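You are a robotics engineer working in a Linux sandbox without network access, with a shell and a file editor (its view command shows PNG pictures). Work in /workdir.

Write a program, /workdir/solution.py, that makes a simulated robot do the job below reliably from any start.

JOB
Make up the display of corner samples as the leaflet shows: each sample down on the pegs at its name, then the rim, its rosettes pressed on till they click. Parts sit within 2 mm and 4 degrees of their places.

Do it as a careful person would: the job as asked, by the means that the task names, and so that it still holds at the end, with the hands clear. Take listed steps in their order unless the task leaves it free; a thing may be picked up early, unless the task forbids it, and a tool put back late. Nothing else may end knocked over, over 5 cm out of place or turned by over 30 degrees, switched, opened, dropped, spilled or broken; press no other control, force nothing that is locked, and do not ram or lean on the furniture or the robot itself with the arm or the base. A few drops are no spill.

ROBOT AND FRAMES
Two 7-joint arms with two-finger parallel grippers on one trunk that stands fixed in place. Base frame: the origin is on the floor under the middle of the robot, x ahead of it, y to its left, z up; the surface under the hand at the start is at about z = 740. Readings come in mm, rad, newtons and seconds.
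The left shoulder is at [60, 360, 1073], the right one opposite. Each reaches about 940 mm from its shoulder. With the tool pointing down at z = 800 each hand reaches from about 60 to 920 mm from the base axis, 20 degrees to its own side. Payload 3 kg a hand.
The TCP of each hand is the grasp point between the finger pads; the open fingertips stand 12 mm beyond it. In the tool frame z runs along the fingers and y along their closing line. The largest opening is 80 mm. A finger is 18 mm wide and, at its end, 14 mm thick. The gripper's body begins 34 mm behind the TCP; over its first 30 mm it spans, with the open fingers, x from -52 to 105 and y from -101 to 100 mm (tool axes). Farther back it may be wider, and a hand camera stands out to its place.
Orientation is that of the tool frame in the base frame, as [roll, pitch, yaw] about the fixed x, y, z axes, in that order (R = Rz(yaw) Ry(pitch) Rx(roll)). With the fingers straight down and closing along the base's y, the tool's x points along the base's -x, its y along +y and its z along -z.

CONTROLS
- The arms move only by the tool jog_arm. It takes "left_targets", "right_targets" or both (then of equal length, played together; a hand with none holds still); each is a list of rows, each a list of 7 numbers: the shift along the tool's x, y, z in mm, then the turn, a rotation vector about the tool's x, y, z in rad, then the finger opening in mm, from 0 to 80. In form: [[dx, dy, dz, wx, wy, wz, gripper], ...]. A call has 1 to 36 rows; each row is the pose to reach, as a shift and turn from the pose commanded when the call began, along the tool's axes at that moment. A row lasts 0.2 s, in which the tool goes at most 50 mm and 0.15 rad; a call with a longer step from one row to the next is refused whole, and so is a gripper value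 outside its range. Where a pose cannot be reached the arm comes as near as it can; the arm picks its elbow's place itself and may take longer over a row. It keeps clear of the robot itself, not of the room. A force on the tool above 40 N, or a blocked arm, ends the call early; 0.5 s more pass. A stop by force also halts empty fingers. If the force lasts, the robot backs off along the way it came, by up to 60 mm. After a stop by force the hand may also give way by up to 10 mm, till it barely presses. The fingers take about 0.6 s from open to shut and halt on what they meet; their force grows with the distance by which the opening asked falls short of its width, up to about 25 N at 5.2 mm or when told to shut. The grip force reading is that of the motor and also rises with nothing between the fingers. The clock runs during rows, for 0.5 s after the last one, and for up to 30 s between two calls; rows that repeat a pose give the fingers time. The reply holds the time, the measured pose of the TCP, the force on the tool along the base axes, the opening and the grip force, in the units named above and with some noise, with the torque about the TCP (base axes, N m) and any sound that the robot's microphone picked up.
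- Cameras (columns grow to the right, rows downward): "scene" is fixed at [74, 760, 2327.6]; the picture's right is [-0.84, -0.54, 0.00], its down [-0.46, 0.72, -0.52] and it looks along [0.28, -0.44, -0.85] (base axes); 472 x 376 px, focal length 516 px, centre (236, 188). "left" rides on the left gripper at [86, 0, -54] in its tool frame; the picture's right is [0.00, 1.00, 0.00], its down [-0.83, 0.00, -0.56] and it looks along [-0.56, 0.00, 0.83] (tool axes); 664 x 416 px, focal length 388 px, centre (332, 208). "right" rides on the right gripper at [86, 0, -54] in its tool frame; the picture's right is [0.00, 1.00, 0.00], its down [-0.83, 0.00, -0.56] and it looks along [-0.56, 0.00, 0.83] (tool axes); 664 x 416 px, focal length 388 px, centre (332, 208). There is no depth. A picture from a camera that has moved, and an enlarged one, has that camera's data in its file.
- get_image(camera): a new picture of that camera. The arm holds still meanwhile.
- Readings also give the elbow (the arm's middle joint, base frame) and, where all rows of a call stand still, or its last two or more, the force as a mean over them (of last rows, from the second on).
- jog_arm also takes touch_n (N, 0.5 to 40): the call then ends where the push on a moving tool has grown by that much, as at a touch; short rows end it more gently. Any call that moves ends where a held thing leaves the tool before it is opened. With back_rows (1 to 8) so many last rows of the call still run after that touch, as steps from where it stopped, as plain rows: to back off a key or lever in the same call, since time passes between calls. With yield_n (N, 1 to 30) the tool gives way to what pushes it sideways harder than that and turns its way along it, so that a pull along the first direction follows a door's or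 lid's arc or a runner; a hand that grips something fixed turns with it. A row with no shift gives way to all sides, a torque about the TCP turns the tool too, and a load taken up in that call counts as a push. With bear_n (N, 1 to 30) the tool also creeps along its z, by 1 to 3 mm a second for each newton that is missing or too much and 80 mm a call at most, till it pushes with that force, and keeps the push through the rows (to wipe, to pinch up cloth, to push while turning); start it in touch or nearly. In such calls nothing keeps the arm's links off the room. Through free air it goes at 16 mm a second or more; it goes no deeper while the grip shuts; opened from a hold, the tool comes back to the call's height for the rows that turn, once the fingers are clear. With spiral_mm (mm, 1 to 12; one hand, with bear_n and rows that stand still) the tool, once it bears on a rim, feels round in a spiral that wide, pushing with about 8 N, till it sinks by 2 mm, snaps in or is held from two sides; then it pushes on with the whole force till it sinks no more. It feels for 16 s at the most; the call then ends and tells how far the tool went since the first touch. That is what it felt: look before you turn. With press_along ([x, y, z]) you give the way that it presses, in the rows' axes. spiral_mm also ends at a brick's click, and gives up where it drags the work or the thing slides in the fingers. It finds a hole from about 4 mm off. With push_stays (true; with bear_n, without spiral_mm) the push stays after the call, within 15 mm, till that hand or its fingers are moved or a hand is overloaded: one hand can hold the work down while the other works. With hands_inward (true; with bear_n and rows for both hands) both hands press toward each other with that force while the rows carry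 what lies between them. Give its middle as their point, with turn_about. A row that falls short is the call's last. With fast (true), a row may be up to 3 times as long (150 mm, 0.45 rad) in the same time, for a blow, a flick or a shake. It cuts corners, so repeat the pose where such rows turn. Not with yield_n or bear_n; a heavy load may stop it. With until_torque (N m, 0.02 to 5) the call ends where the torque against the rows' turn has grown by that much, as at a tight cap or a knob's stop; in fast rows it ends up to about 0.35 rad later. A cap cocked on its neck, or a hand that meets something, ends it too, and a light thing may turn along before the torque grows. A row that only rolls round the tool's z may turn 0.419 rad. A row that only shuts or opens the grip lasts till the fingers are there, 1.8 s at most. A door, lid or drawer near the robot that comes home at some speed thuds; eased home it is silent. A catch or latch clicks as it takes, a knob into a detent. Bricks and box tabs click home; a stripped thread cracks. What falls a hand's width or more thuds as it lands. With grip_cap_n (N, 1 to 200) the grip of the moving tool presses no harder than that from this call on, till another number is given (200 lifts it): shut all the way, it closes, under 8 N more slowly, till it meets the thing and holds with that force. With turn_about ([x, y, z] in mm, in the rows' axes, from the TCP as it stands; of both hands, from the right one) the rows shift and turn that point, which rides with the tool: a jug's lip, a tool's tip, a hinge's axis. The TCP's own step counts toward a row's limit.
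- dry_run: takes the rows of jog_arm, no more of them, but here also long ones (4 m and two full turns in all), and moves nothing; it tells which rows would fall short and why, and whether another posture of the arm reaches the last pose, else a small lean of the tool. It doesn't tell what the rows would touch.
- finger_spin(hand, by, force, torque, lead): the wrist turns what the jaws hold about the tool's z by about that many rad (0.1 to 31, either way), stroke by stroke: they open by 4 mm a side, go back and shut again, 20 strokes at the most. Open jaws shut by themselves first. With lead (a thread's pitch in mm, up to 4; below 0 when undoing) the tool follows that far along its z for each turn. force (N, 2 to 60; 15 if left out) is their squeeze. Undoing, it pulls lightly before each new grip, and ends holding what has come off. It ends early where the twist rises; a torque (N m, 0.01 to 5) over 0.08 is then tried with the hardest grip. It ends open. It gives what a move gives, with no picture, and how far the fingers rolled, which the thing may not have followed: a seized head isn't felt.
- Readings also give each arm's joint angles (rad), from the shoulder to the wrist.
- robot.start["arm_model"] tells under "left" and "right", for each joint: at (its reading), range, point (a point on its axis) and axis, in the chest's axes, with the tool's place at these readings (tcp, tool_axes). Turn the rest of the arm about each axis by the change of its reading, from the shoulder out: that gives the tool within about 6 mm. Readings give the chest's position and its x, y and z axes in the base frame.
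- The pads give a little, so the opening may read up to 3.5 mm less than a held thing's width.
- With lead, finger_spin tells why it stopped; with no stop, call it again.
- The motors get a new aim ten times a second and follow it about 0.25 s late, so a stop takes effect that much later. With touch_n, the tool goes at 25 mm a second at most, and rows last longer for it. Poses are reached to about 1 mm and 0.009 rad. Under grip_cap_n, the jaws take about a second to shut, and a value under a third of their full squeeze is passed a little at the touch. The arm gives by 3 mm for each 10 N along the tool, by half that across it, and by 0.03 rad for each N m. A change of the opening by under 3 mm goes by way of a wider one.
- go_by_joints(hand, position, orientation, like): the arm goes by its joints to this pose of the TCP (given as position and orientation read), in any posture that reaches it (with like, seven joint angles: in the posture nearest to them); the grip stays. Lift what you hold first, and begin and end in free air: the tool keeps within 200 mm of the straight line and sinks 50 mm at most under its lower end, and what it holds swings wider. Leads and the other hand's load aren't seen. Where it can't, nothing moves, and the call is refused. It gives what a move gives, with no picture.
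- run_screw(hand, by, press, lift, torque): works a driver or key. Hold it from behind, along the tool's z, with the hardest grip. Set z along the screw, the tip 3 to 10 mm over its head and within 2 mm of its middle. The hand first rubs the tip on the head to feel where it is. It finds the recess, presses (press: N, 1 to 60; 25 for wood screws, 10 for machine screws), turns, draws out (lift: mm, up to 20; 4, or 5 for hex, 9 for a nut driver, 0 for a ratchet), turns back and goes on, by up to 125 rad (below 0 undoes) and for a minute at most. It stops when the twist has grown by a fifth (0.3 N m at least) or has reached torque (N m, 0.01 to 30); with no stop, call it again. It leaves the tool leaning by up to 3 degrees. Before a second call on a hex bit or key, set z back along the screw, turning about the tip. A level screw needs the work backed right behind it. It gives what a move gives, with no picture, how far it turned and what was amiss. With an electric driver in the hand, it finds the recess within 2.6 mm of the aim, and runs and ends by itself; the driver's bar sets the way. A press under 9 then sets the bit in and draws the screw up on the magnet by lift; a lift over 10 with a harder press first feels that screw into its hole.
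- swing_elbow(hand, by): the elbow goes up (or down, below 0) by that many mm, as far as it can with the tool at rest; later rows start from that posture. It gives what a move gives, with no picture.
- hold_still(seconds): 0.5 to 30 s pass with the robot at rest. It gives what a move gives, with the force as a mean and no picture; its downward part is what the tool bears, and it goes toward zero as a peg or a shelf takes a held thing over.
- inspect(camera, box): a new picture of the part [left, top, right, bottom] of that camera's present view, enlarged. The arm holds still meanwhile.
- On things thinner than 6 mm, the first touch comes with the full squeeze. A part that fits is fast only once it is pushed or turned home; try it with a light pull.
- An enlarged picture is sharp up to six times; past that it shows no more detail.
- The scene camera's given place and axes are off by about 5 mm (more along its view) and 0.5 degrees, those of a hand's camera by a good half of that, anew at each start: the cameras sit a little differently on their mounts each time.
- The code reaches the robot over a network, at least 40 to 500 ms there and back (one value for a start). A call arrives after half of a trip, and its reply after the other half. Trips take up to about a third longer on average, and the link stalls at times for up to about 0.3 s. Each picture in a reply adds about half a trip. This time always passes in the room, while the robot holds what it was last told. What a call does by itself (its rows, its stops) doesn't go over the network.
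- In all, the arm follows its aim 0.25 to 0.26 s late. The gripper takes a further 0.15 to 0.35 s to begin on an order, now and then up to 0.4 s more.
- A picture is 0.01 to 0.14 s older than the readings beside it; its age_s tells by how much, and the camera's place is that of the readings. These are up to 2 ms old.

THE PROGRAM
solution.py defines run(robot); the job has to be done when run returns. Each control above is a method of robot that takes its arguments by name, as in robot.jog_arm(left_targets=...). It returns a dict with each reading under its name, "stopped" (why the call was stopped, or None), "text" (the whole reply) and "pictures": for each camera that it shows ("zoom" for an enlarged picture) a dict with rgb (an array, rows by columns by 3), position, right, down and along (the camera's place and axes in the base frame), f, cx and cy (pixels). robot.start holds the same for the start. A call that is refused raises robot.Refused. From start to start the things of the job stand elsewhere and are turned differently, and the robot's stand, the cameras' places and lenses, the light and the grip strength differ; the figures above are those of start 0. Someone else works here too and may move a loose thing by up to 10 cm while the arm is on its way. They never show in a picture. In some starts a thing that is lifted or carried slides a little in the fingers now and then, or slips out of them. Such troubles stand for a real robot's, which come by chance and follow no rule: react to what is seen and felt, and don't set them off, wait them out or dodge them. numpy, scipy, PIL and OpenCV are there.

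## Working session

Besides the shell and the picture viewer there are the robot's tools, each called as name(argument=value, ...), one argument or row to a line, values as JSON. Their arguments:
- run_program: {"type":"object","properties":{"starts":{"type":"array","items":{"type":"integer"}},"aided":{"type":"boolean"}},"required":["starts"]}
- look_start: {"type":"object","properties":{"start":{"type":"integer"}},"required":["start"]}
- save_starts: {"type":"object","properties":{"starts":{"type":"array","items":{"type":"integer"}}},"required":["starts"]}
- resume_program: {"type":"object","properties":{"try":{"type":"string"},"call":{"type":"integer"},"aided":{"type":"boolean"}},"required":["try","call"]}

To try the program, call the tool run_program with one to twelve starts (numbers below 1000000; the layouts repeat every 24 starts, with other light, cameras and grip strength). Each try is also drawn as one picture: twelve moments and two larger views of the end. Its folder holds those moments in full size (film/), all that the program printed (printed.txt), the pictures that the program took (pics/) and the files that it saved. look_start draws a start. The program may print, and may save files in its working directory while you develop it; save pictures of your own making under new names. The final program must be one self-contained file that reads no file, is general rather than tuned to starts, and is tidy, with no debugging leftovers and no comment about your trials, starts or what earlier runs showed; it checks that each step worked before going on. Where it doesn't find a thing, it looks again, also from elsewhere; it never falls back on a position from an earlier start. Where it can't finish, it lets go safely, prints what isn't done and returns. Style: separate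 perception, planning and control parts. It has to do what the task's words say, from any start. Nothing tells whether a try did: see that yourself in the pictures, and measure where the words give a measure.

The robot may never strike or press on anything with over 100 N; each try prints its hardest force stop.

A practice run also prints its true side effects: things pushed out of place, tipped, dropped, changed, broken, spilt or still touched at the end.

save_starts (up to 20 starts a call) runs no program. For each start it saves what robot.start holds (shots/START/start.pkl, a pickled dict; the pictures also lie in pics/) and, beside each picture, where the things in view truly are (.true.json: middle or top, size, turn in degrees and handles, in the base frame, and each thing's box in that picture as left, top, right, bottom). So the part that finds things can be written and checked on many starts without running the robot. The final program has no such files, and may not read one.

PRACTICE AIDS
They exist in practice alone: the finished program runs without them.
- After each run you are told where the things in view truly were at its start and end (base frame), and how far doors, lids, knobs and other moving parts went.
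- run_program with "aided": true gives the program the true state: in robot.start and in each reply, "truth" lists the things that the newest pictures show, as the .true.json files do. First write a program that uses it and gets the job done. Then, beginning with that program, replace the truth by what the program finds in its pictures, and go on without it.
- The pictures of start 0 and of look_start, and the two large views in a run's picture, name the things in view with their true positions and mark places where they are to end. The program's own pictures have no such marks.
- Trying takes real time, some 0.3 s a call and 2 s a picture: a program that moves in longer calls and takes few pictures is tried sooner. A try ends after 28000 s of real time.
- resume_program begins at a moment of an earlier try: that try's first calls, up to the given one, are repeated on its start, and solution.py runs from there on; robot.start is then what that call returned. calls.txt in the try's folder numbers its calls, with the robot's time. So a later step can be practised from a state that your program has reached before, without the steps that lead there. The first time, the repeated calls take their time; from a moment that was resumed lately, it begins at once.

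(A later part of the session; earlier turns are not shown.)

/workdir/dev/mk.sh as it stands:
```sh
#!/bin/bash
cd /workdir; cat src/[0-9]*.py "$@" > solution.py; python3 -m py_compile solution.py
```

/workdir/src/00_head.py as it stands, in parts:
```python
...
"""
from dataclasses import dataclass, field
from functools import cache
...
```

```bash
cd /workdir && cat src/60_job.py
```

```text
# ======================================================================================
# Control: the job
# ======================================================================================

TABLE_Z = 740.0
HOVER = 42.0              # how far above a grip the hand stops for a last look
CARRY_HEIGHT = {"sample": 71.0, "short": 58.0, "long": 58.0, "rosette": 57.0}       # over the table
# Where each camera looks, in the board's frame with y toward its own side:
# (x, y, distance, yaw, pitch), angles in degrees.
CALIBRATION_LOOKS = ((0, 110, 430, 0, 15), (-15, 45, 210, 45, 0), (-15, 45, 250, -90, 22), (-50, 45, 190, -150, 0))
SURVEY_LOOKS = ((-255, 150, 400, 0, 20), (-15, 380, 400, 0, 20), (195, 330, 330, 0, 0))
SEARCH_SPOTS = ((-260, 110), (-260, 400), (-60, 420), (90, 420), (230, 350), (60, 110), (-90, 110))
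REVIEW_SPOTS = ((-75, -95), (75, -95), (75, 95), (-75, 95))

# How far above its seat a part first meets its pegs or posts, and from where on it may be let go.
PIN_HEIGHT = {"sample": PEG_HEIGHT, "short": POST_HEIGHT, "long": POST_HEIGHT, "rosette": POST_HEIGHT - RAIL_HEIGHT}
ON_ITS_PINS = {"sample": 3.0, "short": 19.5, "long": 13.0, "rosette": 3.0}
HANGING = 3.5             # a part caught on a pin or a lap stands higher than this


class Job:
    def __init__(self, robot):
        self.link = Link(robot)
        self.arms = {side: Arm(self.link, side) for side in SIDES}
        self.active = None        # the arm that is not at rest
        self.scene = self.planner = None

    # ---- moving about

    def rest(self, arm):
        home = tool_pose((400, 380 * SIDE_SIGN[arm.side], 1060), 0)
        if self.planner:
            self.travel(arm, home)
        else:
            arm.swing(home)
        self.active = None

    def use(self, side):
        """Gives that arm, with the other one out of its way."""
        if self.active not in (None, side):
            self.rest(self.arms[self.active])
        self.active = side
        return self.arms[side]

    def way_to(self, point):
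        return np.linalg.norm(point - self.arms[self.active or "right"].pose[:3, 3])

    def check_load(self, arm):
        if arm.load and arm.gap < GRIPS[kind_of(arm.load.part.name)].width - 5:
            part, where = arm.load.part, arm.pose @ arm.load.where
            part.pose = arm.load = None
            raise Setback(f"{title(part)} slipped out of the fingers", apply(where, part.shape.middle))

    def check_move(self, arm, reply):
        """Makes sure that nothing was met or lost on a move."""
        self.check_load(arm)
        if reply["stopped"]:
            raise Setback(f"the {arm.side} arm was stopped: {reply['stopped']}")

    def lift(self, arm, height):
        self.check_move(arm, arm.move(raised(arm.pose, height), step=10, rest=2))

    def travel(self, arm, goal, opening=None):
        """Goes to the goal by a free route. A goal that gives trouble is shunned from then on."""
        way = self.planner.route(arm.side, arm.pose, goal, max(arm.gap, opening or 0), arm.load)
        try:
            if way is None:
                raise Setback(f"the {arm.side} arm finds no free way")
            for end, straight in ((way[0], True), *((tool, False) for tool in way[1:]), (goal, True)):
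                shift, turn = arm.miss(end)
                if shift > 2 or turn > 0.02:
                    self.check_move(arm, arm.move(end, step=14, rest=3) if straight else arm.swing(end))
            shift, turn = arm.miss(goal)
            if shift > 15 or turn > 0.15:
                raise Setback(f"the {arm.side} arm falls short of its goal")
        except Setback as trouble:
            arm.reach.missed += [goal] * (trouble.point is None)
            raise
        if opening is not None and opening != arm.opening:
            arm.set_fingers(opening)

    def settle(self, arm, target, points, tolerance):
        """Brings the tool to a pose close by, so that these points on it are within the tolerance."""
        miss = arm.align(target, points, tolerance)
        self.check_load(arm)
        if miss > 3:
            raise Setback(f"the {arm.side} arm can't take up its pose")

    # ---- looking

    def look_at(self, aims, distance, side=None):
        """Views of the aims, each a point and a yaw: by the given arm if it can, else by the other."""
        views = []
        for point, yaw in aims:
            arms = sorted(self.arms.values(), key=lambda arm: (arm.side != side, abs(arm.reach.shoulder[1] - point[1])))
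            for arm in arms:
                tool = self.planner.lookout(arm.side, arm.camera.mount, point, distance, yaw)
                if tool is not None:
                    self.travel(self.use(arm.side), tool)
                    views.append(arm.look())
                    break
        return views

    def study(self, part, side=None, yaw=0.0):
        """Two close views of a part from two sides; of a rail, one of each end."""
        points = [part.middle] * 2
        if part.name in RAIL_LENGTH:
            points = sorted(apply(part.pose, press_points(part.name)), key=self.way_to)
        return self.look_at(zip(points, (yaw + 50 * DEG, yaw - 50 * DEG)), 200, side)

    def glance(self, arm, board, x, y, distance, yaw, pitch):
        """A view from high up, or from as near there as the arm gets, for use before the scene is known."""
        sign = SIDE_SIGN[arm.side]
        tool = look_pose(arm.camera.mount, apply(board, (x, sign * y, 0)), distance,
                         yaw_of(board) + sign * yaw * DEG, pitch * DEG)
        with suppress(Setback):
            arm.swing(arm.reach.drawn_in(tool))
        self.link.call("hold_still", seconds=0.5)
        return arm.look()

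    def locate_board(self):
        arm = self.use("right")
        for x, y in ((660, 110), (660, 300), (520, 50), (760, 0)):
            view = self.glance(arm, pose(TABLE_Z * UP), x, y, 430, 0, 15)
            fit = find_board([view], TABLE_Z + BOARD_THICKNESS)
            if fit.quality > 0.45 and fit.seen > 1000:
                return fit.pose
        raise Stop("the display board is not to be seen")

    def survey(self):
        """Calibrates the cameras on the board, and finds everything on the table."""
        self.rest(self.arms["left"])
        board, close, wide = self.locate_board(), [], []
        for side in reversed(SIDES):
            arm, pairs = self.use(side), []
            for look in CALIBRATION_LOOKS:
                close.append(self.glance(arm, board, *look))
                self.link.call("hold_still", seconds=0.5)
                pairs.append((arm.pose, close[-1].stated))
            stated = camera_from(pairs)
            arm.camera.mount, arm.camera.shift = stated.mount, stated.shift
            wide += [close[-len(pairs)]] + [self.glance(arm, board, *look) for look in SURVEY_LOOKS]
        self.rest(arm)
        for view in close:
            view.update()
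        self.scene = Scene(calibrate(close, board))
        for view in wide:
            view.update()
        self.scene.find_surroundings(wide)
        self.scene.update(wide, FAINT)
        self.planner = Planner(self.scene, {side: arm.reach for side, arm in self.arms.items()})

    def find_missing(self, near=None):
        """Looks round the point and then, while a part is missing, over the table from several sides."""
        scene = self.scene
        if near is not None:
            point = np.r_[near[:2], scene.table]
            scene.update(self.look_at([(point, -40 * DEG), (point, 40 * DEG)], 310))
        for yaw, most_misfit in ((-50, CLEAR), (50, CLEAR), (0, FAINT)):
            for side in sorted(SIDES, key=lambda side: -self.missing_toward(side)):
                if scene.missing():
                    sign = SIDE_SIGN[side]
                    points = apply(scene.board, [(x, sign * y, 0) for x, y in SEARCH_SPOTS])
                    scene.update(self.look_at([(point, sign * yaw * DEG) for point in points], 300, side), most_misfit)

    def missing_toward(self, side):
        """How many fewer parts are known on that side of the board than on the other."""
        return -sum(np.sign(part.middle[1] - self.scene.board[1, 3]) for part in self.scene.known()) * SIDE_SIGN[side]

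    # ---- taking a part up

    def measure(self, part, views, slack):
        point = part.middle
        if not self.scene.refit(part, views, slack):
            raise Setback(f"{title(part)} is not where it was", point)
        self.scene.read_floor(views)

    def approach(self, wanted):
        """Brings a hand over the next part to be moved, measuring it on the way. Gives the move."""
        studied, doubtful, views = None, None, []
        for _ in range(8):
            move = self.planner.next_move(wanted)
            part = move.part if move else wanted
            plain = move and part is not doubtful and part.name in SLOTS and tilt_of(part.pose) < 0.02
            if part is not studied and not plain:
                views = self.study(part, move.pick.side, tool_yaw(move.pick.tool)) if move else self.study(part)
                self.measure(part, views, 7.0)
                studied = part
                continue
            if move is None:
                raise Setback(f"there is no way to take {title(part)}", part.middle)
            arm, pick, before = self.use(move.pick.side), move.pick, part.pose
            self.travel(arm, raised(pick.tool, HOVER), pick.opening)
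            view = arm.look()
            if not self.scene.check(part, part.pose, [view]):
                if part is not studied:
                    doubtful = part
                    continue
                self.measure(part, [view], 10.0)
                if not self.scene.check(part, part.pose, views):
                    views = []
            views = [view, *views] if part is studied else [view]
            self.measure(part, views, 3.0)
            if pick.follow(part, before):
                return move
            studied, doubtful = part if views[1:] else None, part
        raise Setback(f"the place of {title(part)} stays unclear", part.middle)

    def take(self, arm, move):
        part, pick = move.part, move.pick
        self.settle(arm, raised(pick.tool, 24), [(0, 0, 0)], 0.6 if pick.cost > 4 else 1.2)
        arm.lower(arm.above(pick.tool), touch=5)
        if arm.above(pick.tool) > 3 or arm.miss(pick.tool)[0] > 5:
            self.planner.failed.append(pick.tool)
            raise Setback(f"the hand met something beside {title(part)}", part.middle)
        arm.set_fingers(0)
        if not -5 < arm.gap - GRIPS[kind_of(part.name)].width < 7:
            self.planner.failed.append(pick.tool)
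            arm.set_fingers(pick.opening)
            raise Setback(f"the fingers missed {title(part)}", part.middle)
        where = centred_between_pads(inverse(arm.pose) @ pick.stance, pick.hold)
        arm.load = Load(part, pick.hold, where, where)
        self.planner.forget_grips(part)
        self.lift(arm, self.scene.table + CARRY_HEIGHT[kind_of(part.name)] - part.pose[2, 3])
        if part.name != "rosette":      # it may have drooped, and would then sweep others along
            self.fit_in_hand(arm, arm.look())
        if move.place is not None and arm.load.has_slipped():
            raise Setback(f"{title(part)} has slid in the fingers")

    def fit_in_hand(self, arm, view):
        """Measures how the part sits between the pads. Tells whether it was seen well."""
        load = arm.load
        if load.part.name == "rosette":
            column, row = view.project(apply(view.tool @ load.where, load.part.shape.middle))
            left, top = np.clip((column - 110, row - 69), 0, view.size - (220, 138)).astype(int).tolist()
            view = arm.look([left, top, left + 220, top + 138])
        fit = held_fit(load.part.name, load.hold.spot @ pose(10 * UP), load.where, load.gripped, view)
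        if fit.quality > LEAST_QUALITY:
            load.where = inverse(view.tool) @ fit.pose
        return fit.quality > LEAST_QUALITY

    # ---- putting it down

    def let_go(self, arm, where):
        """Opens the fingers as far as there is room, and lifts them clear of the part."""
        part, gap = arm.load.part, round(arm.gap)
        room = Room(self.scene, [part])
        opening = next((gap + play for play in (14, 9) if room.hand_fits(raised(arm.pose, 2), gap + play, 1)), gap + 5)
        part.pose, arm.load = where, None
        arm.ease()
        arm.set_fingers(opening)
        self.lift(arm, self.scene.board[2, 3] + HOVER - min(where[2, 3], self.scene.board[2, 3]))

    def put_down_pose(self, arm, target):
        tool = self.planner.put_down(arm.side, arm.load, target)
        if tool is None:
            raise Setback(f"{title(arm.load.part)} can't be set aside there")
        return tool

    def set_aside(self, arm, target):
        part = arm.load.part
        self.travel(arm, raised(self.put_down_pose(arm, target), CARRY_HEIGHT[kind_of(part.name)]))
        self.fit_in_hand(arm, arm.look())
        tool = self.put_down_pose(arm, target)
        self.check_move(arm, arm.move(raised(tool, 24), step=12, rest=2))
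        arm.lower(arm.above(tool) + 1, touch=4)
        self.check_load(arm)
        where = arm.pose @ arm.load.where
        if arm.above(tool) > 9:
            self.scene.mark_taken(part.shape, where)
            raise Setback(f"something lies where {title(part)} was to be set aside")
        self.let_go(arm, flat_pose(*where[:2, 3], self.scene.table, yaw_of(where)))

    def lower(self, arm, move):
        """Lowers the held part onto its pegs or posts. Gives how far above its seat it stops."""
        part, kind = move.part, kind_of(move.part.name)
        self.travel(arm, raised(move.target @ inverse(arm.load.where), CARRY_HEIGHT[kind] - BOARD_THICKNESS))
        view = arm.look()
        if not self.fit_in_hand(arm, view) or arm.load.has_slipped():
            raise Setback(f"{title(part)} sits askew in the fingers")
        held = world_hulls(part.shape, view.tool @ arm.load.where)
        move.target = self.scene.follow_board([view], apply(move.target, part.shape.middle), held) @ move.target
        tool = move.target @ inverse(arm.load.where)
        early = move.target[2, 3] - self.scene.seat(part.name, move.place)[2, 3]
        home = raised(tool, -early)
        self.settle(arm, raised(home, PIN_HEIGHT[kind] + 4), apply(arm.load.where, holes_of(part.name)), 0.55)
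        arm.lower(arm.above(tool) + (early < 2), touch=5)
        if early < 2 and ON_ITS_PINS[kind] < arm.above(home) < PIN_HEIGHT[kind] + 2.5:
            arm.feel_in(5)
        self.check_load(arm)
        return arm.above(home)

    def snap_on(self, arm, height):
        """Presses the held rosette, which is that far above its seat, home. Tells whether it has clicked."""
        arm.move(raised(arm.pose, -height - 7), step=1, touch_n=24)
        self.check_load(arm)
        return "snap" in self.link.heard

    def seat(self, arm, move):
        part = move.part
        for _ in range(4):
            self.link.heard = ""
            height = self.lower(arm, move)
            if self.snap_on(arm, height) if part.name == "rosette" else height < ON_ITS_PINS[kind_of(part.name)]:
                self.let_go(arm, self.scene.seat(part.name, move.place))
                if part.name in RAIL_LENGTH or not self.sits(part, move.place, [arm.look()]):
                    self.secure(part, move.place)
                return
            self.lift(arm, 24)
        raise Setback(f"{title(part)} does not go onto its place")

    def press(self, point, force):
        """Presses the point down with the shut fingertips, rubbing where it hangs. Gives how high it stays."""
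        found = self.planner.press_pose(point, self.active)
        if found is None:
            return np.nan
        arm, tool = self.use(found[0]), found[1]
        self.travel(arm, raised(tool, HOVER), opening=0)
        self.settle(arm, raised(tool, 24), [(0, 0, TIP_BEYOND)], 1.0)
        arm.lower(arm.above(tool) + Arm.GIVE * force, touch=force)
        for _ in range(2):
            if arm.above(tool) > HANGING:
                arm.feel_in(force - 2)
        height = arm.above(tool)
        self.lift(arm, HOVER - height)
        return height

    def sits(self, part, place, views, tolerance=1.8):
        """Whether the views show the part down in that place. If so, it is noted as seated."""
        seat = self.scene.seat(part.name, place)
        fit = views and self.scene.check(part, seat, views)
        corners = np.vstack([box_corners(b) for b in part.shape.boxes])
        if not fit or fit.quality < LEAST_QUALITY or np.linalg.norm(
                apply(fit.pose, corners) - apply(seat, corners), axis=1).max() > tolerance:
            return False
        part.pose, part.place = seat, place
        return True

    def secure(self, part, place):
        """Makes sure that the part is down in its place, and presses it down if it may hang on the way.

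        A part that is felt to be down, and is seen near its place, can only be on its pins.
        """
        for pressing in (part.name in RAIL_LENGTH, True, True):
            part.pose = self.scene.seat(part.name, place)
            points = sorted(apply(part.pose, press_points(part.name)), key=self.way_to) if pressing else []
            heights = np.array([self.press(point, 25 if part.name == "rosette" else 10) for point in points])
            views = self.study(part, self.active, tool_yaw(self.arms[self.active].pose))
            self.scene.follow_board(views, part.middle, world_hulls(part.shape, part.pose))
            felt_down = pressing and all(heights < HANGING)
            if not any(heights > HANGING) and self.sits(part, place, views, 4.0 if felt_down else 1.8):
                return
            middle = part.middle
            self.measure(part, views, 7.0)
            if np.linalg.norm((part.middle - middle)[:2]) > 6:
                break
        raise Setback(f"{title(part)} does not sit in its place")

    # ---- the whole job

    def recover(self, setback):
        """Empties the hands, and brings the picture of the scene up to date."""
        if self.active:
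            arm = self.arms[self.active]
            if arm.pose[2, 3] < self.scene.table + 70:
                self.lift(arm, self.scene.table + 75 - arm.pose[2, 3])
            self.check_load(arm)
            if arm.load:
                arm.load.part.pose = arm.pose @ arm.load.where
                target = self.planner.refuge(arm.side, arm.load)
                if target is None:
                    raise Setback(f"there is no room to put {title(arm.load.part)} down")
                self.set_aside(arm, target)
            elif arm.opening < 20:
                arm.set_fingers(40)
        if setback.point is not None:
            self.find_missing(setback.point)

    def install(self, name):
        """Seats a part of that name, first setting aside what is in the way."""
        loose = [part for part in self.scene.parts if part.name == name and part.place is None]
        setback, setbacks = None, 0
        for _ in range(24):
            try:
                if setback:
                    self.recover(setback)
                    setback = None
                if all(part.pose is None for part in loose):
                    self.find_missing()
                part = min(loose, key=self.planner.difficulty) if loose[1:] else loose[0]
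                if part.pose is None:
                    raise Stop(f"{title(part)} is not to be found")
                move = self.approach(part)
                arm = self.arms[move.pick.side]
                self.take(arm, move)
                if move.place is None:
                    self.set_aside(arm, move.target)
                else:
                    self.seat(arm, move)
                    return
            except Setback as trouble:
                print(f"Setback: {trouble}.")
                trouble.point = trouble.point if trouble.point is not None or not setback else setback.point
                setback, setbacks = trouble, setbacks + 1
                if setbacks > 9:
                    break
        raise Stop(f"{title(loose[0])} could not be seated")

    def review(self):
        """Looks the board over. A part that is no longer down in its place counts as loose again."""
        scene = self.scene
        points = apply(scene.board, [(x, y, 0) for x, y in REVIEW_SPOTS])
        views = self.look_at([(point, 0.0) for point in points], 270)
        scene.follow_board(views, scene.board[:3, 3])
        for part in scene.parts:
            place, part.place = part.place, None
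            if place is not None and not self.sits(part, place, best_views(part.shape, part.pose, views)):
                try:
                    self.secure(part, place)
                except Setback as trouble:
                    print(f"Setback: {trouble}.")
                    self.recover(trouble)

    def make_up(self, parts):
        """Seats these parts in their order, till a look over the board shows all of them down."""
        for _ in range(3):
            for part in parts:
                while part.place is None:
                    self.install(part.name)
            self.review()
            if all(part.place is not None for part in parts):
                return
        raise Stop("parts keep coming loose")

    def work(self):
        self.survey()
        self.make_up([part for part in self.scene.parts if part.name in SLOTS])
        self.make_up(self.scene.parts)

    def finish(self):
        """Lets go safely and takes the hands away."""
        if self.planner is None or self.active is None:
            return
        arm = self.arms[self.active]
        for _ in range(3):
            try:
                self.recover(Setback("the end"))
                return self.rest(arm)
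            except Setback as trouble:
                print(f"Setback: {trouble}.")
        if arm.load:
            arm.move(raised(arm.pose, self.scene.table - arm.pose[2, 3]), step=4, touch_n=4)
            arm.set_fingers(arm.gap + 14)
        arm.move(raised(arm.pose, 100), step=10, touch_n=15)


def run(robot):
    job = Job(robot)
    try:
        job.work()
    except (Stop, Setback) as trouble:
        print(f"Stopped: {trouble}.")
    finally:
        job.finish()
    undone = [title(part) for part in job.scene.parts if part.place is None] if job.scene else ["all of it"]
    print("Not done: " + ", ".join(undone) + "." if undone else "The display is made up.")
```

```bash
cd /workdir && sed -i 's/^from dataclasses import dataclass, field/from contextlib import suppress\nfrom dataclasses import dataclass, field/' src/00_head.py && head -12 src/00_head.py && cat src/40_reach.py src/50_arm.py && dev/mk.sh dev/dbg.py && cp -r src /tmp/src_bak5
```

```text
"""Makes up the display of corner samples: samples on their pegs, then the rim, then the rosettes.

The file has five parts: geometry, the kit's shapes, perception, planning and control.
Lengths are in mm and angles in rad. A pose is a 4 x 4 matrix.
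"""
from contextlib import suppress
from dataclasses import dataclass, field
from functools import cache
from itertools import accumulate

import cv2
import numpy as np
# ======================================================================================
# Planning: what a hand can reach, and what it would touch
# ======================================================================================

SIDES = ("left", "right")
SIDE_SIGN = {"left": 1, "right": -1}            # which way along y each arm stands
DOWN = np.diag([-1.0, 1.0, -1.0, 1.0])          # the tool with its fingers straight down
UPPER_ARM, FOREARM, FOREARM_BEND, WRIST_ASIDE, WRIST_BACK = 326.5, 392.5, 12 * DEG, 88.0, 207.0
LEAST_STRETCH, MOST_ROLL, LEAST_BEND = 205.0, 50 * DEG, -20 * DEG
TWIST_RANGE = (-114 * DEG, 204 * DEG)
MID_TWIST = np.mean(TWIST_RANGE)
NEAR_POSE = np.array([0.5, 0.5, 0.5, 90.0])     # bounds on the columns of the difference of two poses


def tool_pose(position, yaw, lean=(0, 0, 0)):
    """The tool pointing down, turned by yaw and then leant by a level rotation vector."""
    return pose(position, lean) @ pose(turn=yaw * UP) @ DOWN


def tool_yaw(tools):
    return np.arctan2(-tools[..., 1, 0] - tools[..., 0, 1], tools[..., 1, 1] - tools[..., 0, 0])


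def tool_lean(tool):
    axis = np.cross(-UP, tool[:3, 2])
    return unit(axis) * np.arctan2(np.linalg.norm(axis), -tool[2, 2])


class Reach:
    """One arm's joints and range. Its twist is the tool's turn about its own axis, counted inward."""

    def __init__(self, side, readings):
        model = readings["arm_model"][side]
        chest, tool = np.eye(4), np.eye(4)
        chest[:3] = np.c_[np.transpose(readings["chest axes"]), readings["chest position"]]
        tool[:3] = np.c_[np.transpose(model["tool_axes"]), model["tcp"]]
        self.side, self.tool = side, chest @ tool
        self.at, self.limits = np.array(model["at"]), np.transpose(model["range"])
        self.points, self.axes = apply(chest, model["point"]), unit(model["axis"] @ chest[:3, :3].T)
        self.shoulder = self.points[0]
        self.missed = []      # poses that the arm has failed to reach

    def links(self, joints):
        """How each link stands at these joint angles, from where the model has it."""
        turns = (pose(point, axis * angle) @ pose(-point)
                 for point, axis, angle in zip(self.points, self.axes, joints - self.at))
        return list(accumulate(turns, np.matmul))

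    def joints_for(self, tool):
        """The joint angles for that pose, with the elbow on top and the forearm hardly rolled."""
        x, y, _ = self.wrist(tool)
        joints = np.array([np.arctan2(y, x) * self.axes[0, 2], 0.4, 0, 1.9, 0, 0.8, -self.twist(tool)])
        pull = np.diag([0, 0, 20, 0, 3, 0, 0])
        for _ in range(10):
            links = self.links(joints)
            now = links[-1] @ self.tool
            axes = np.array([link[:3, :3] @ axis for link, axis in zip(links, self.axes)])
            levers = now[:3, 3] - [apply(link, point) for link, point in zip(links, self.points)]
            rates = np.vstack([np.cross(axes, levers).T, 200 * axes.T, pull, 5 * np.eye(7)])
            miss = np.r_[(tool - now)[:3, 3], 200 * turn_of(tool @ inverse(now)), -pull @ joints, np.zeros(7)]
            joints = np.clip(joints + np.clip(np.linalg.lstsq(rates, miss)[0], -0.4, 0.4), *self.limits)
        return joints

    def swing(self, start, goal):
        """The tool's poses while the joints turn evenly from the one set of angles to the other."""
        count = int(np.abs((goal - start) * [25, 25, 15, 20, 12, 12, 8]).max()) + 2
        return [self.links(joints)[-1] @ self.tool for joints in np.linspace(start, goal, count)]

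    def wrist(self, tools):
        """The way from the shoulder to the last joint."""
        return tools[..., :3, 3] - WRIST_BACK * tools[..., :3, 2] - self.shoulder

    def posture(self, tools, near=MID_TWIST):
        """For each pose the arm's stretch, its forearm's roll, and its wrist's bend and twist."""
        wrist, along = self.wrist(tools), tools[..., :3, 2]
        aside = unit(np.cross(along, wrist))
        outward = np.cross(aside, along)
        centre = wrist - WRIST_ASIDE * outward
        stretch = np.linalg.norm(centre, axis=-1)
        corner = np.arccos(np.minimum((stretch ** 2 + FOREARM ** 2 - UPPER_ARM ** 2) / (2 * stretch * FOREARM), 1))
        slope = (np.arcsin(centre[..., 2] / stretch) - corner - FOREARM_BEND)[..., None]
        forearm = unit(centre * [1, 1, 0]) * np.cos(slope) + UP * np.sin(slope)
        ahead, across = (forearm * outward).sum(-1), (forearm * aside).sum(-1)
        roll = np.arctan2(across * np.sign(ahead), abs(ahead) + 0.03)
        x, y = ((outward * tools[..., :3, k]).sum(-1) for k in (0, 1))
        bend = np.arctan2(ahead, (forearm * along).sum(-1))
        return stretch, roll, bend, nearest_angle(SIDE_SIGN[self.side] * (np.arctan2(y, -x) - roll), near)

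    def twist(self, tools, near=MID_TWIST):
        return self.posture(tools, near)[3]

    def yaw(self, tool, near):
        """The tool's yaw with as many whole turns as the wrist has there."""
        x, y, _ = self.wrist(tool)
        return nearest_angle(tool_yaw(tool), np.arctan2(y, x) - SIDE_SIGN[self.side] * self.twist(tool, near))

    def spare(self, tools):
        """How far inside the arm's range each pose lies; a degree at the wrist counts as 2 mm."""
        stretch, roll, bend, twist = self.posture(tools)
        own_half = SIDE_SIGN[self.side] * tools[..., 1, 3] + 0.6 * tools[..., 0, 3] - 130
        lengths = [UPPER_ARM + FOREARM - stretch, (stretch - LEAST_STRETCH) / 2, own_half]
        angles = [twist - TWIST_RANGE[0], TWIST_RANGE[1] - twist, MOST_ROLL - abs(roll), bend - LEAST_BEND]
        return np.minimum(np.min(lengths, axis=0), 2 * np.min(angles, axis=0) / DEG)

    def drawn_in(self, tool):
        """That pose, brought nearer to the shoulder if it would stretch the arm too far."""
        excess = max(self.posture(tool)[0] - (UPPER_ARM + FOREARM - 15), 0)
        return pose(-excess * unit(self.wrist(tool))) @ tool

    def strain(self, tools):
        """A cost that grows toward the edge of the range and near missed poses, and is infinite beyond."""
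        spare = self.spare(tools)
        doubt = sum(8 * (abs(tools - missed) < NEAR_POSE).all((-2, -1)) for missed in self.missed)
        return np.where(spare < 3, np.inf, (np.maximum(50 - spare, 0) / 25) ** 2 + doubt)

    def path(self, start, goal, step, turn_step, twist=MID_TWIST):
        """Poses on the straight way to the goal, turning the way that the wrist's range allows."""
        ends = [np.r_[tool[:3, 3], self.yaw(tool, near), tool_lean(tool)]
                for tool, near in ((start, twist), (goal, MID_TWIST))]
        change = ends[1] - ends[0]
        turn = abs(change[3]) + np.linalg.norm(change[4:])
        count = int(max(np.linalg.norm(change[:3]) / step, turn / turn_step)) + 1
        return [tool_pose(v[:3], v[3], v[4:]) for v in np.linspace(*ends, count + 1)[1:]]


# The gripper's body with its camera, and the wrist, in the tool's frame.
HAND = np.vstack([
    surface_points([box((-19, 19), (-94, 94), (-44, -34)), box((-22, 22), (-102, 102), (-70, -44)),
                    box((-53, -22), (-18, 18), (-84, -47)), box((76, 108), (-14, 14), (-85, -49))], 10),
    surface_points([box((-27, 27), (-102, 102), (-135, -70)), box((27, 76), (-8, 8), (-100, -65))], 20),
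    *[circle(0, 0, z, 48, 12) for z in range(-300, -100, 24)], circle(0, 0, -105, 48, 24)])


@cache
def finger_points(gap, travel=0):
    """Points on the fingers at that gap, and on their way while it narrows by travel."""
    boxes = finger_boxes(gap - travel / 2) + [0, 0, 0, 0, travel / 4, 0]
    return np.vstack([surface_points(boxes[:2], 3.7), surface_points(boxes[2:], 6)])


class Room:
    """The scene's heights, for asking whether something fits."""

    def __init__(self, scene, without=(), firm=False):
        self.scene, self.heights, self.widened = scene, scene.heights(without, firm), {}

    def overlap(self, where, points, slack):
        """By how much these points must rise to be clear of all that is within slack of them."""
        if slack not in self.widened:
            outline = cv2.MORPH_ELLIPSE if slack < 8 else cv2.MORPH_RECT
            self.widened[slack] = cv2.dilate(self.heights,
                                             cv2.getStructuringElement(outline, (2 * slack + 1,) * 2))
        points = apply(where, points)
        return (self.widened[slack][tuple(self.scene.cells(points))] - points[:, 2]).max()

    def hand_fits(self, tool, gap, slack):
        return (self.overlap(tool, finger_points(gap), slack) < -0.5
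                and self.overlap(tool, HAND, slack + 1) < -1)


# ======================================================================================
# Control: one arm
# ======================================================================================

class Setback(Exception):
    """A step went wrong. The job can go on after a new look, near the point if one is given."""

    def __init__(self, what, point=None):
        super().__init__(what)
        self.point = point


class Stop(Exception):
    """The job can't go on."""


class Link:
    """The robot, its newest readings, and the sounds that it has picked up."""

    def __init__(self, robot):
        self.robot, self.readings, self.heard = robot, dict(robot.start), ""

    def call(self, control, **arguments):
        try:
            reply = getattr(self.robot, control)(**arguments)
        except self.robot.Refused as refusal:
            raise Setback(f"{control} was refused: {refusal}") from refusal
        self.readings.update(reply)
        self.heard += reply.get("heard") or ""
        return reply


class Arm:
    MAX_ROWS, MAX_TURN = 19, 0.13
    GIVE = 0.3        # mm for each newton along the tool

    def __init__(self, link, side):
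        self.link, self.side = link, side
        self.reach = Reach(side, link.readings)
        self.opening = float(np.clip(self.gap, 0, 80))
        self.load = None
        self.camera = camera_from([(self.pose, stated_camera(link.readings["pictures"][side]))])

    def reading(self, name):
        return np.array(self.link.readings[f"{self.side}_{name}"], float)

    @property
    def pose(self):
        return pose(self.reading("position"),
                    Rotation.from_euler("xyz", self.reading("orientation")).as_rotvec())

    @property
    def gap(self):
        return float(self.reading("finger_gap"))

    def above(self, target):
        return self.pose[2, 3] - target[2, 3]

    def miss(self, target):
        """How far the tool is from the target, in mm and rad."""
        error = inverse(self.pose) @ target
        return np.linalg.norm(error[:3, 3]), np.linalg.norm(turn_of(error))

    def jog(self, poses, **options):
        steps = [inverse(self.pose) @ where for where in poses]
        rows = [[*map(float, np.r_[step[:3, 3], turn_of(step)]), self.opening] for step in steps]
        return self.link.call("jog_arm", **{f"{self.side}_targets": rows}, **options)

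    def path_to(self, target, step, turn_step):
        return self.reach.path(self.pose, target, step, turn_step, -self.reading("joint angles")[6])

    def move(self, target, step, rest=1, **options):
        """Goes straight to the target and rests there for some rows. Gives the last reply."""
        for _ in range(6):
            path = self.path_to(target, step, self.MAX_TURN)
            last = len(path) <= self.MAX_ROWS
            reply = self.jog(path + [target] * rest if last else path[:self.MAX_ROWS], **options)
            if last or reply["stopped"]:
                break
        return reply

    def hop(self, target):
        return self.link.call("go_by_joints", hand=self.side, position=target[:3, 3].tolist(),
                              orientation=Rotation.from_matrix(target[:3, :3]).as_euler("xyz").tolist(),
                              like=self.reach.joints_for(target).tolist())

    def swing(self, target):
        """Goes to the target by the joints, elbow on top; in short hops if not in one. Gives the last reply."""
        try:
            return self.hop(target)
        except Setback:
            for tool in self.path_to(target, 55, 0.3):
                if (reply := self.hop(tool))["stopped"]:
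                    break
            return reply

    def lower(self, depth, touch):
        """Goes straight down, slowly at the end, till the push reaches touch."""
        depths = np.r_[np.arange(5, depth - 6, 5), np.arange(depth, max(depth - 8, 0), -2)[::-1], depth]
        return self.jog([raised(self.pose, -d) for d in depths], touch_n=touch)

    def feel_in(self, force):
        """Bears down and rubs in a spiral, till what is under the tool sinks."""
        self.jog([self.pose] * 4, bear_n=force, spiral_mm=4, press_along=(-self.pose[2, :3]).tolist())

    def ease(self):
        """Takes back most of the push with which the tool bears down."""
        push = self.reading("contact_force")[2]
        if push > 5:
            self.jog([raised(self.pose, self.GIVE * (push - 3))])

    def align(self, target, points, tolerance):
        """Corrects the tool's pose till these points on it stand over their places. Gives what is left."""
        for attempt in range(6):
            miss = np.linalg.norm((apply(self.pose, points) - apply(target, points)) * [1, 1, 0.3], axis=1).max()
            if miss < tolerance * (1 + 0.15 * attempt) or attempt == 5:
                return miss
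            if self.move(target, step=10, rest=2)["stopped"]:
                return np.inf

    def set_fingers(self, opening):
        """Opens or shuts the fingers and waits till they have come to rest."""
        self.opening = float(opening)
        for _ in range(4):
            self.link.call("jog_arm", **{f"{self.side}_targets": [[0.0] * 6 + [self.opening]] * 2})
            if abs(self.gap - opening) < 1.5 or self.reading("gripper_force") > 10:
                break

    def look(self, zoom=None):
        """A view from the hand's camera; zoom is a box of its picture to enlarge."""
        if zoom is None:
            picture = self.link.call("get_image", camera=self.side)["pictures"][self.side]
        else:
            picture = self.link.call("inspect", camera=self.side, box=zoom)["pictures"]["zoom"]
        return View(picture, self.camera, self.gap)
```

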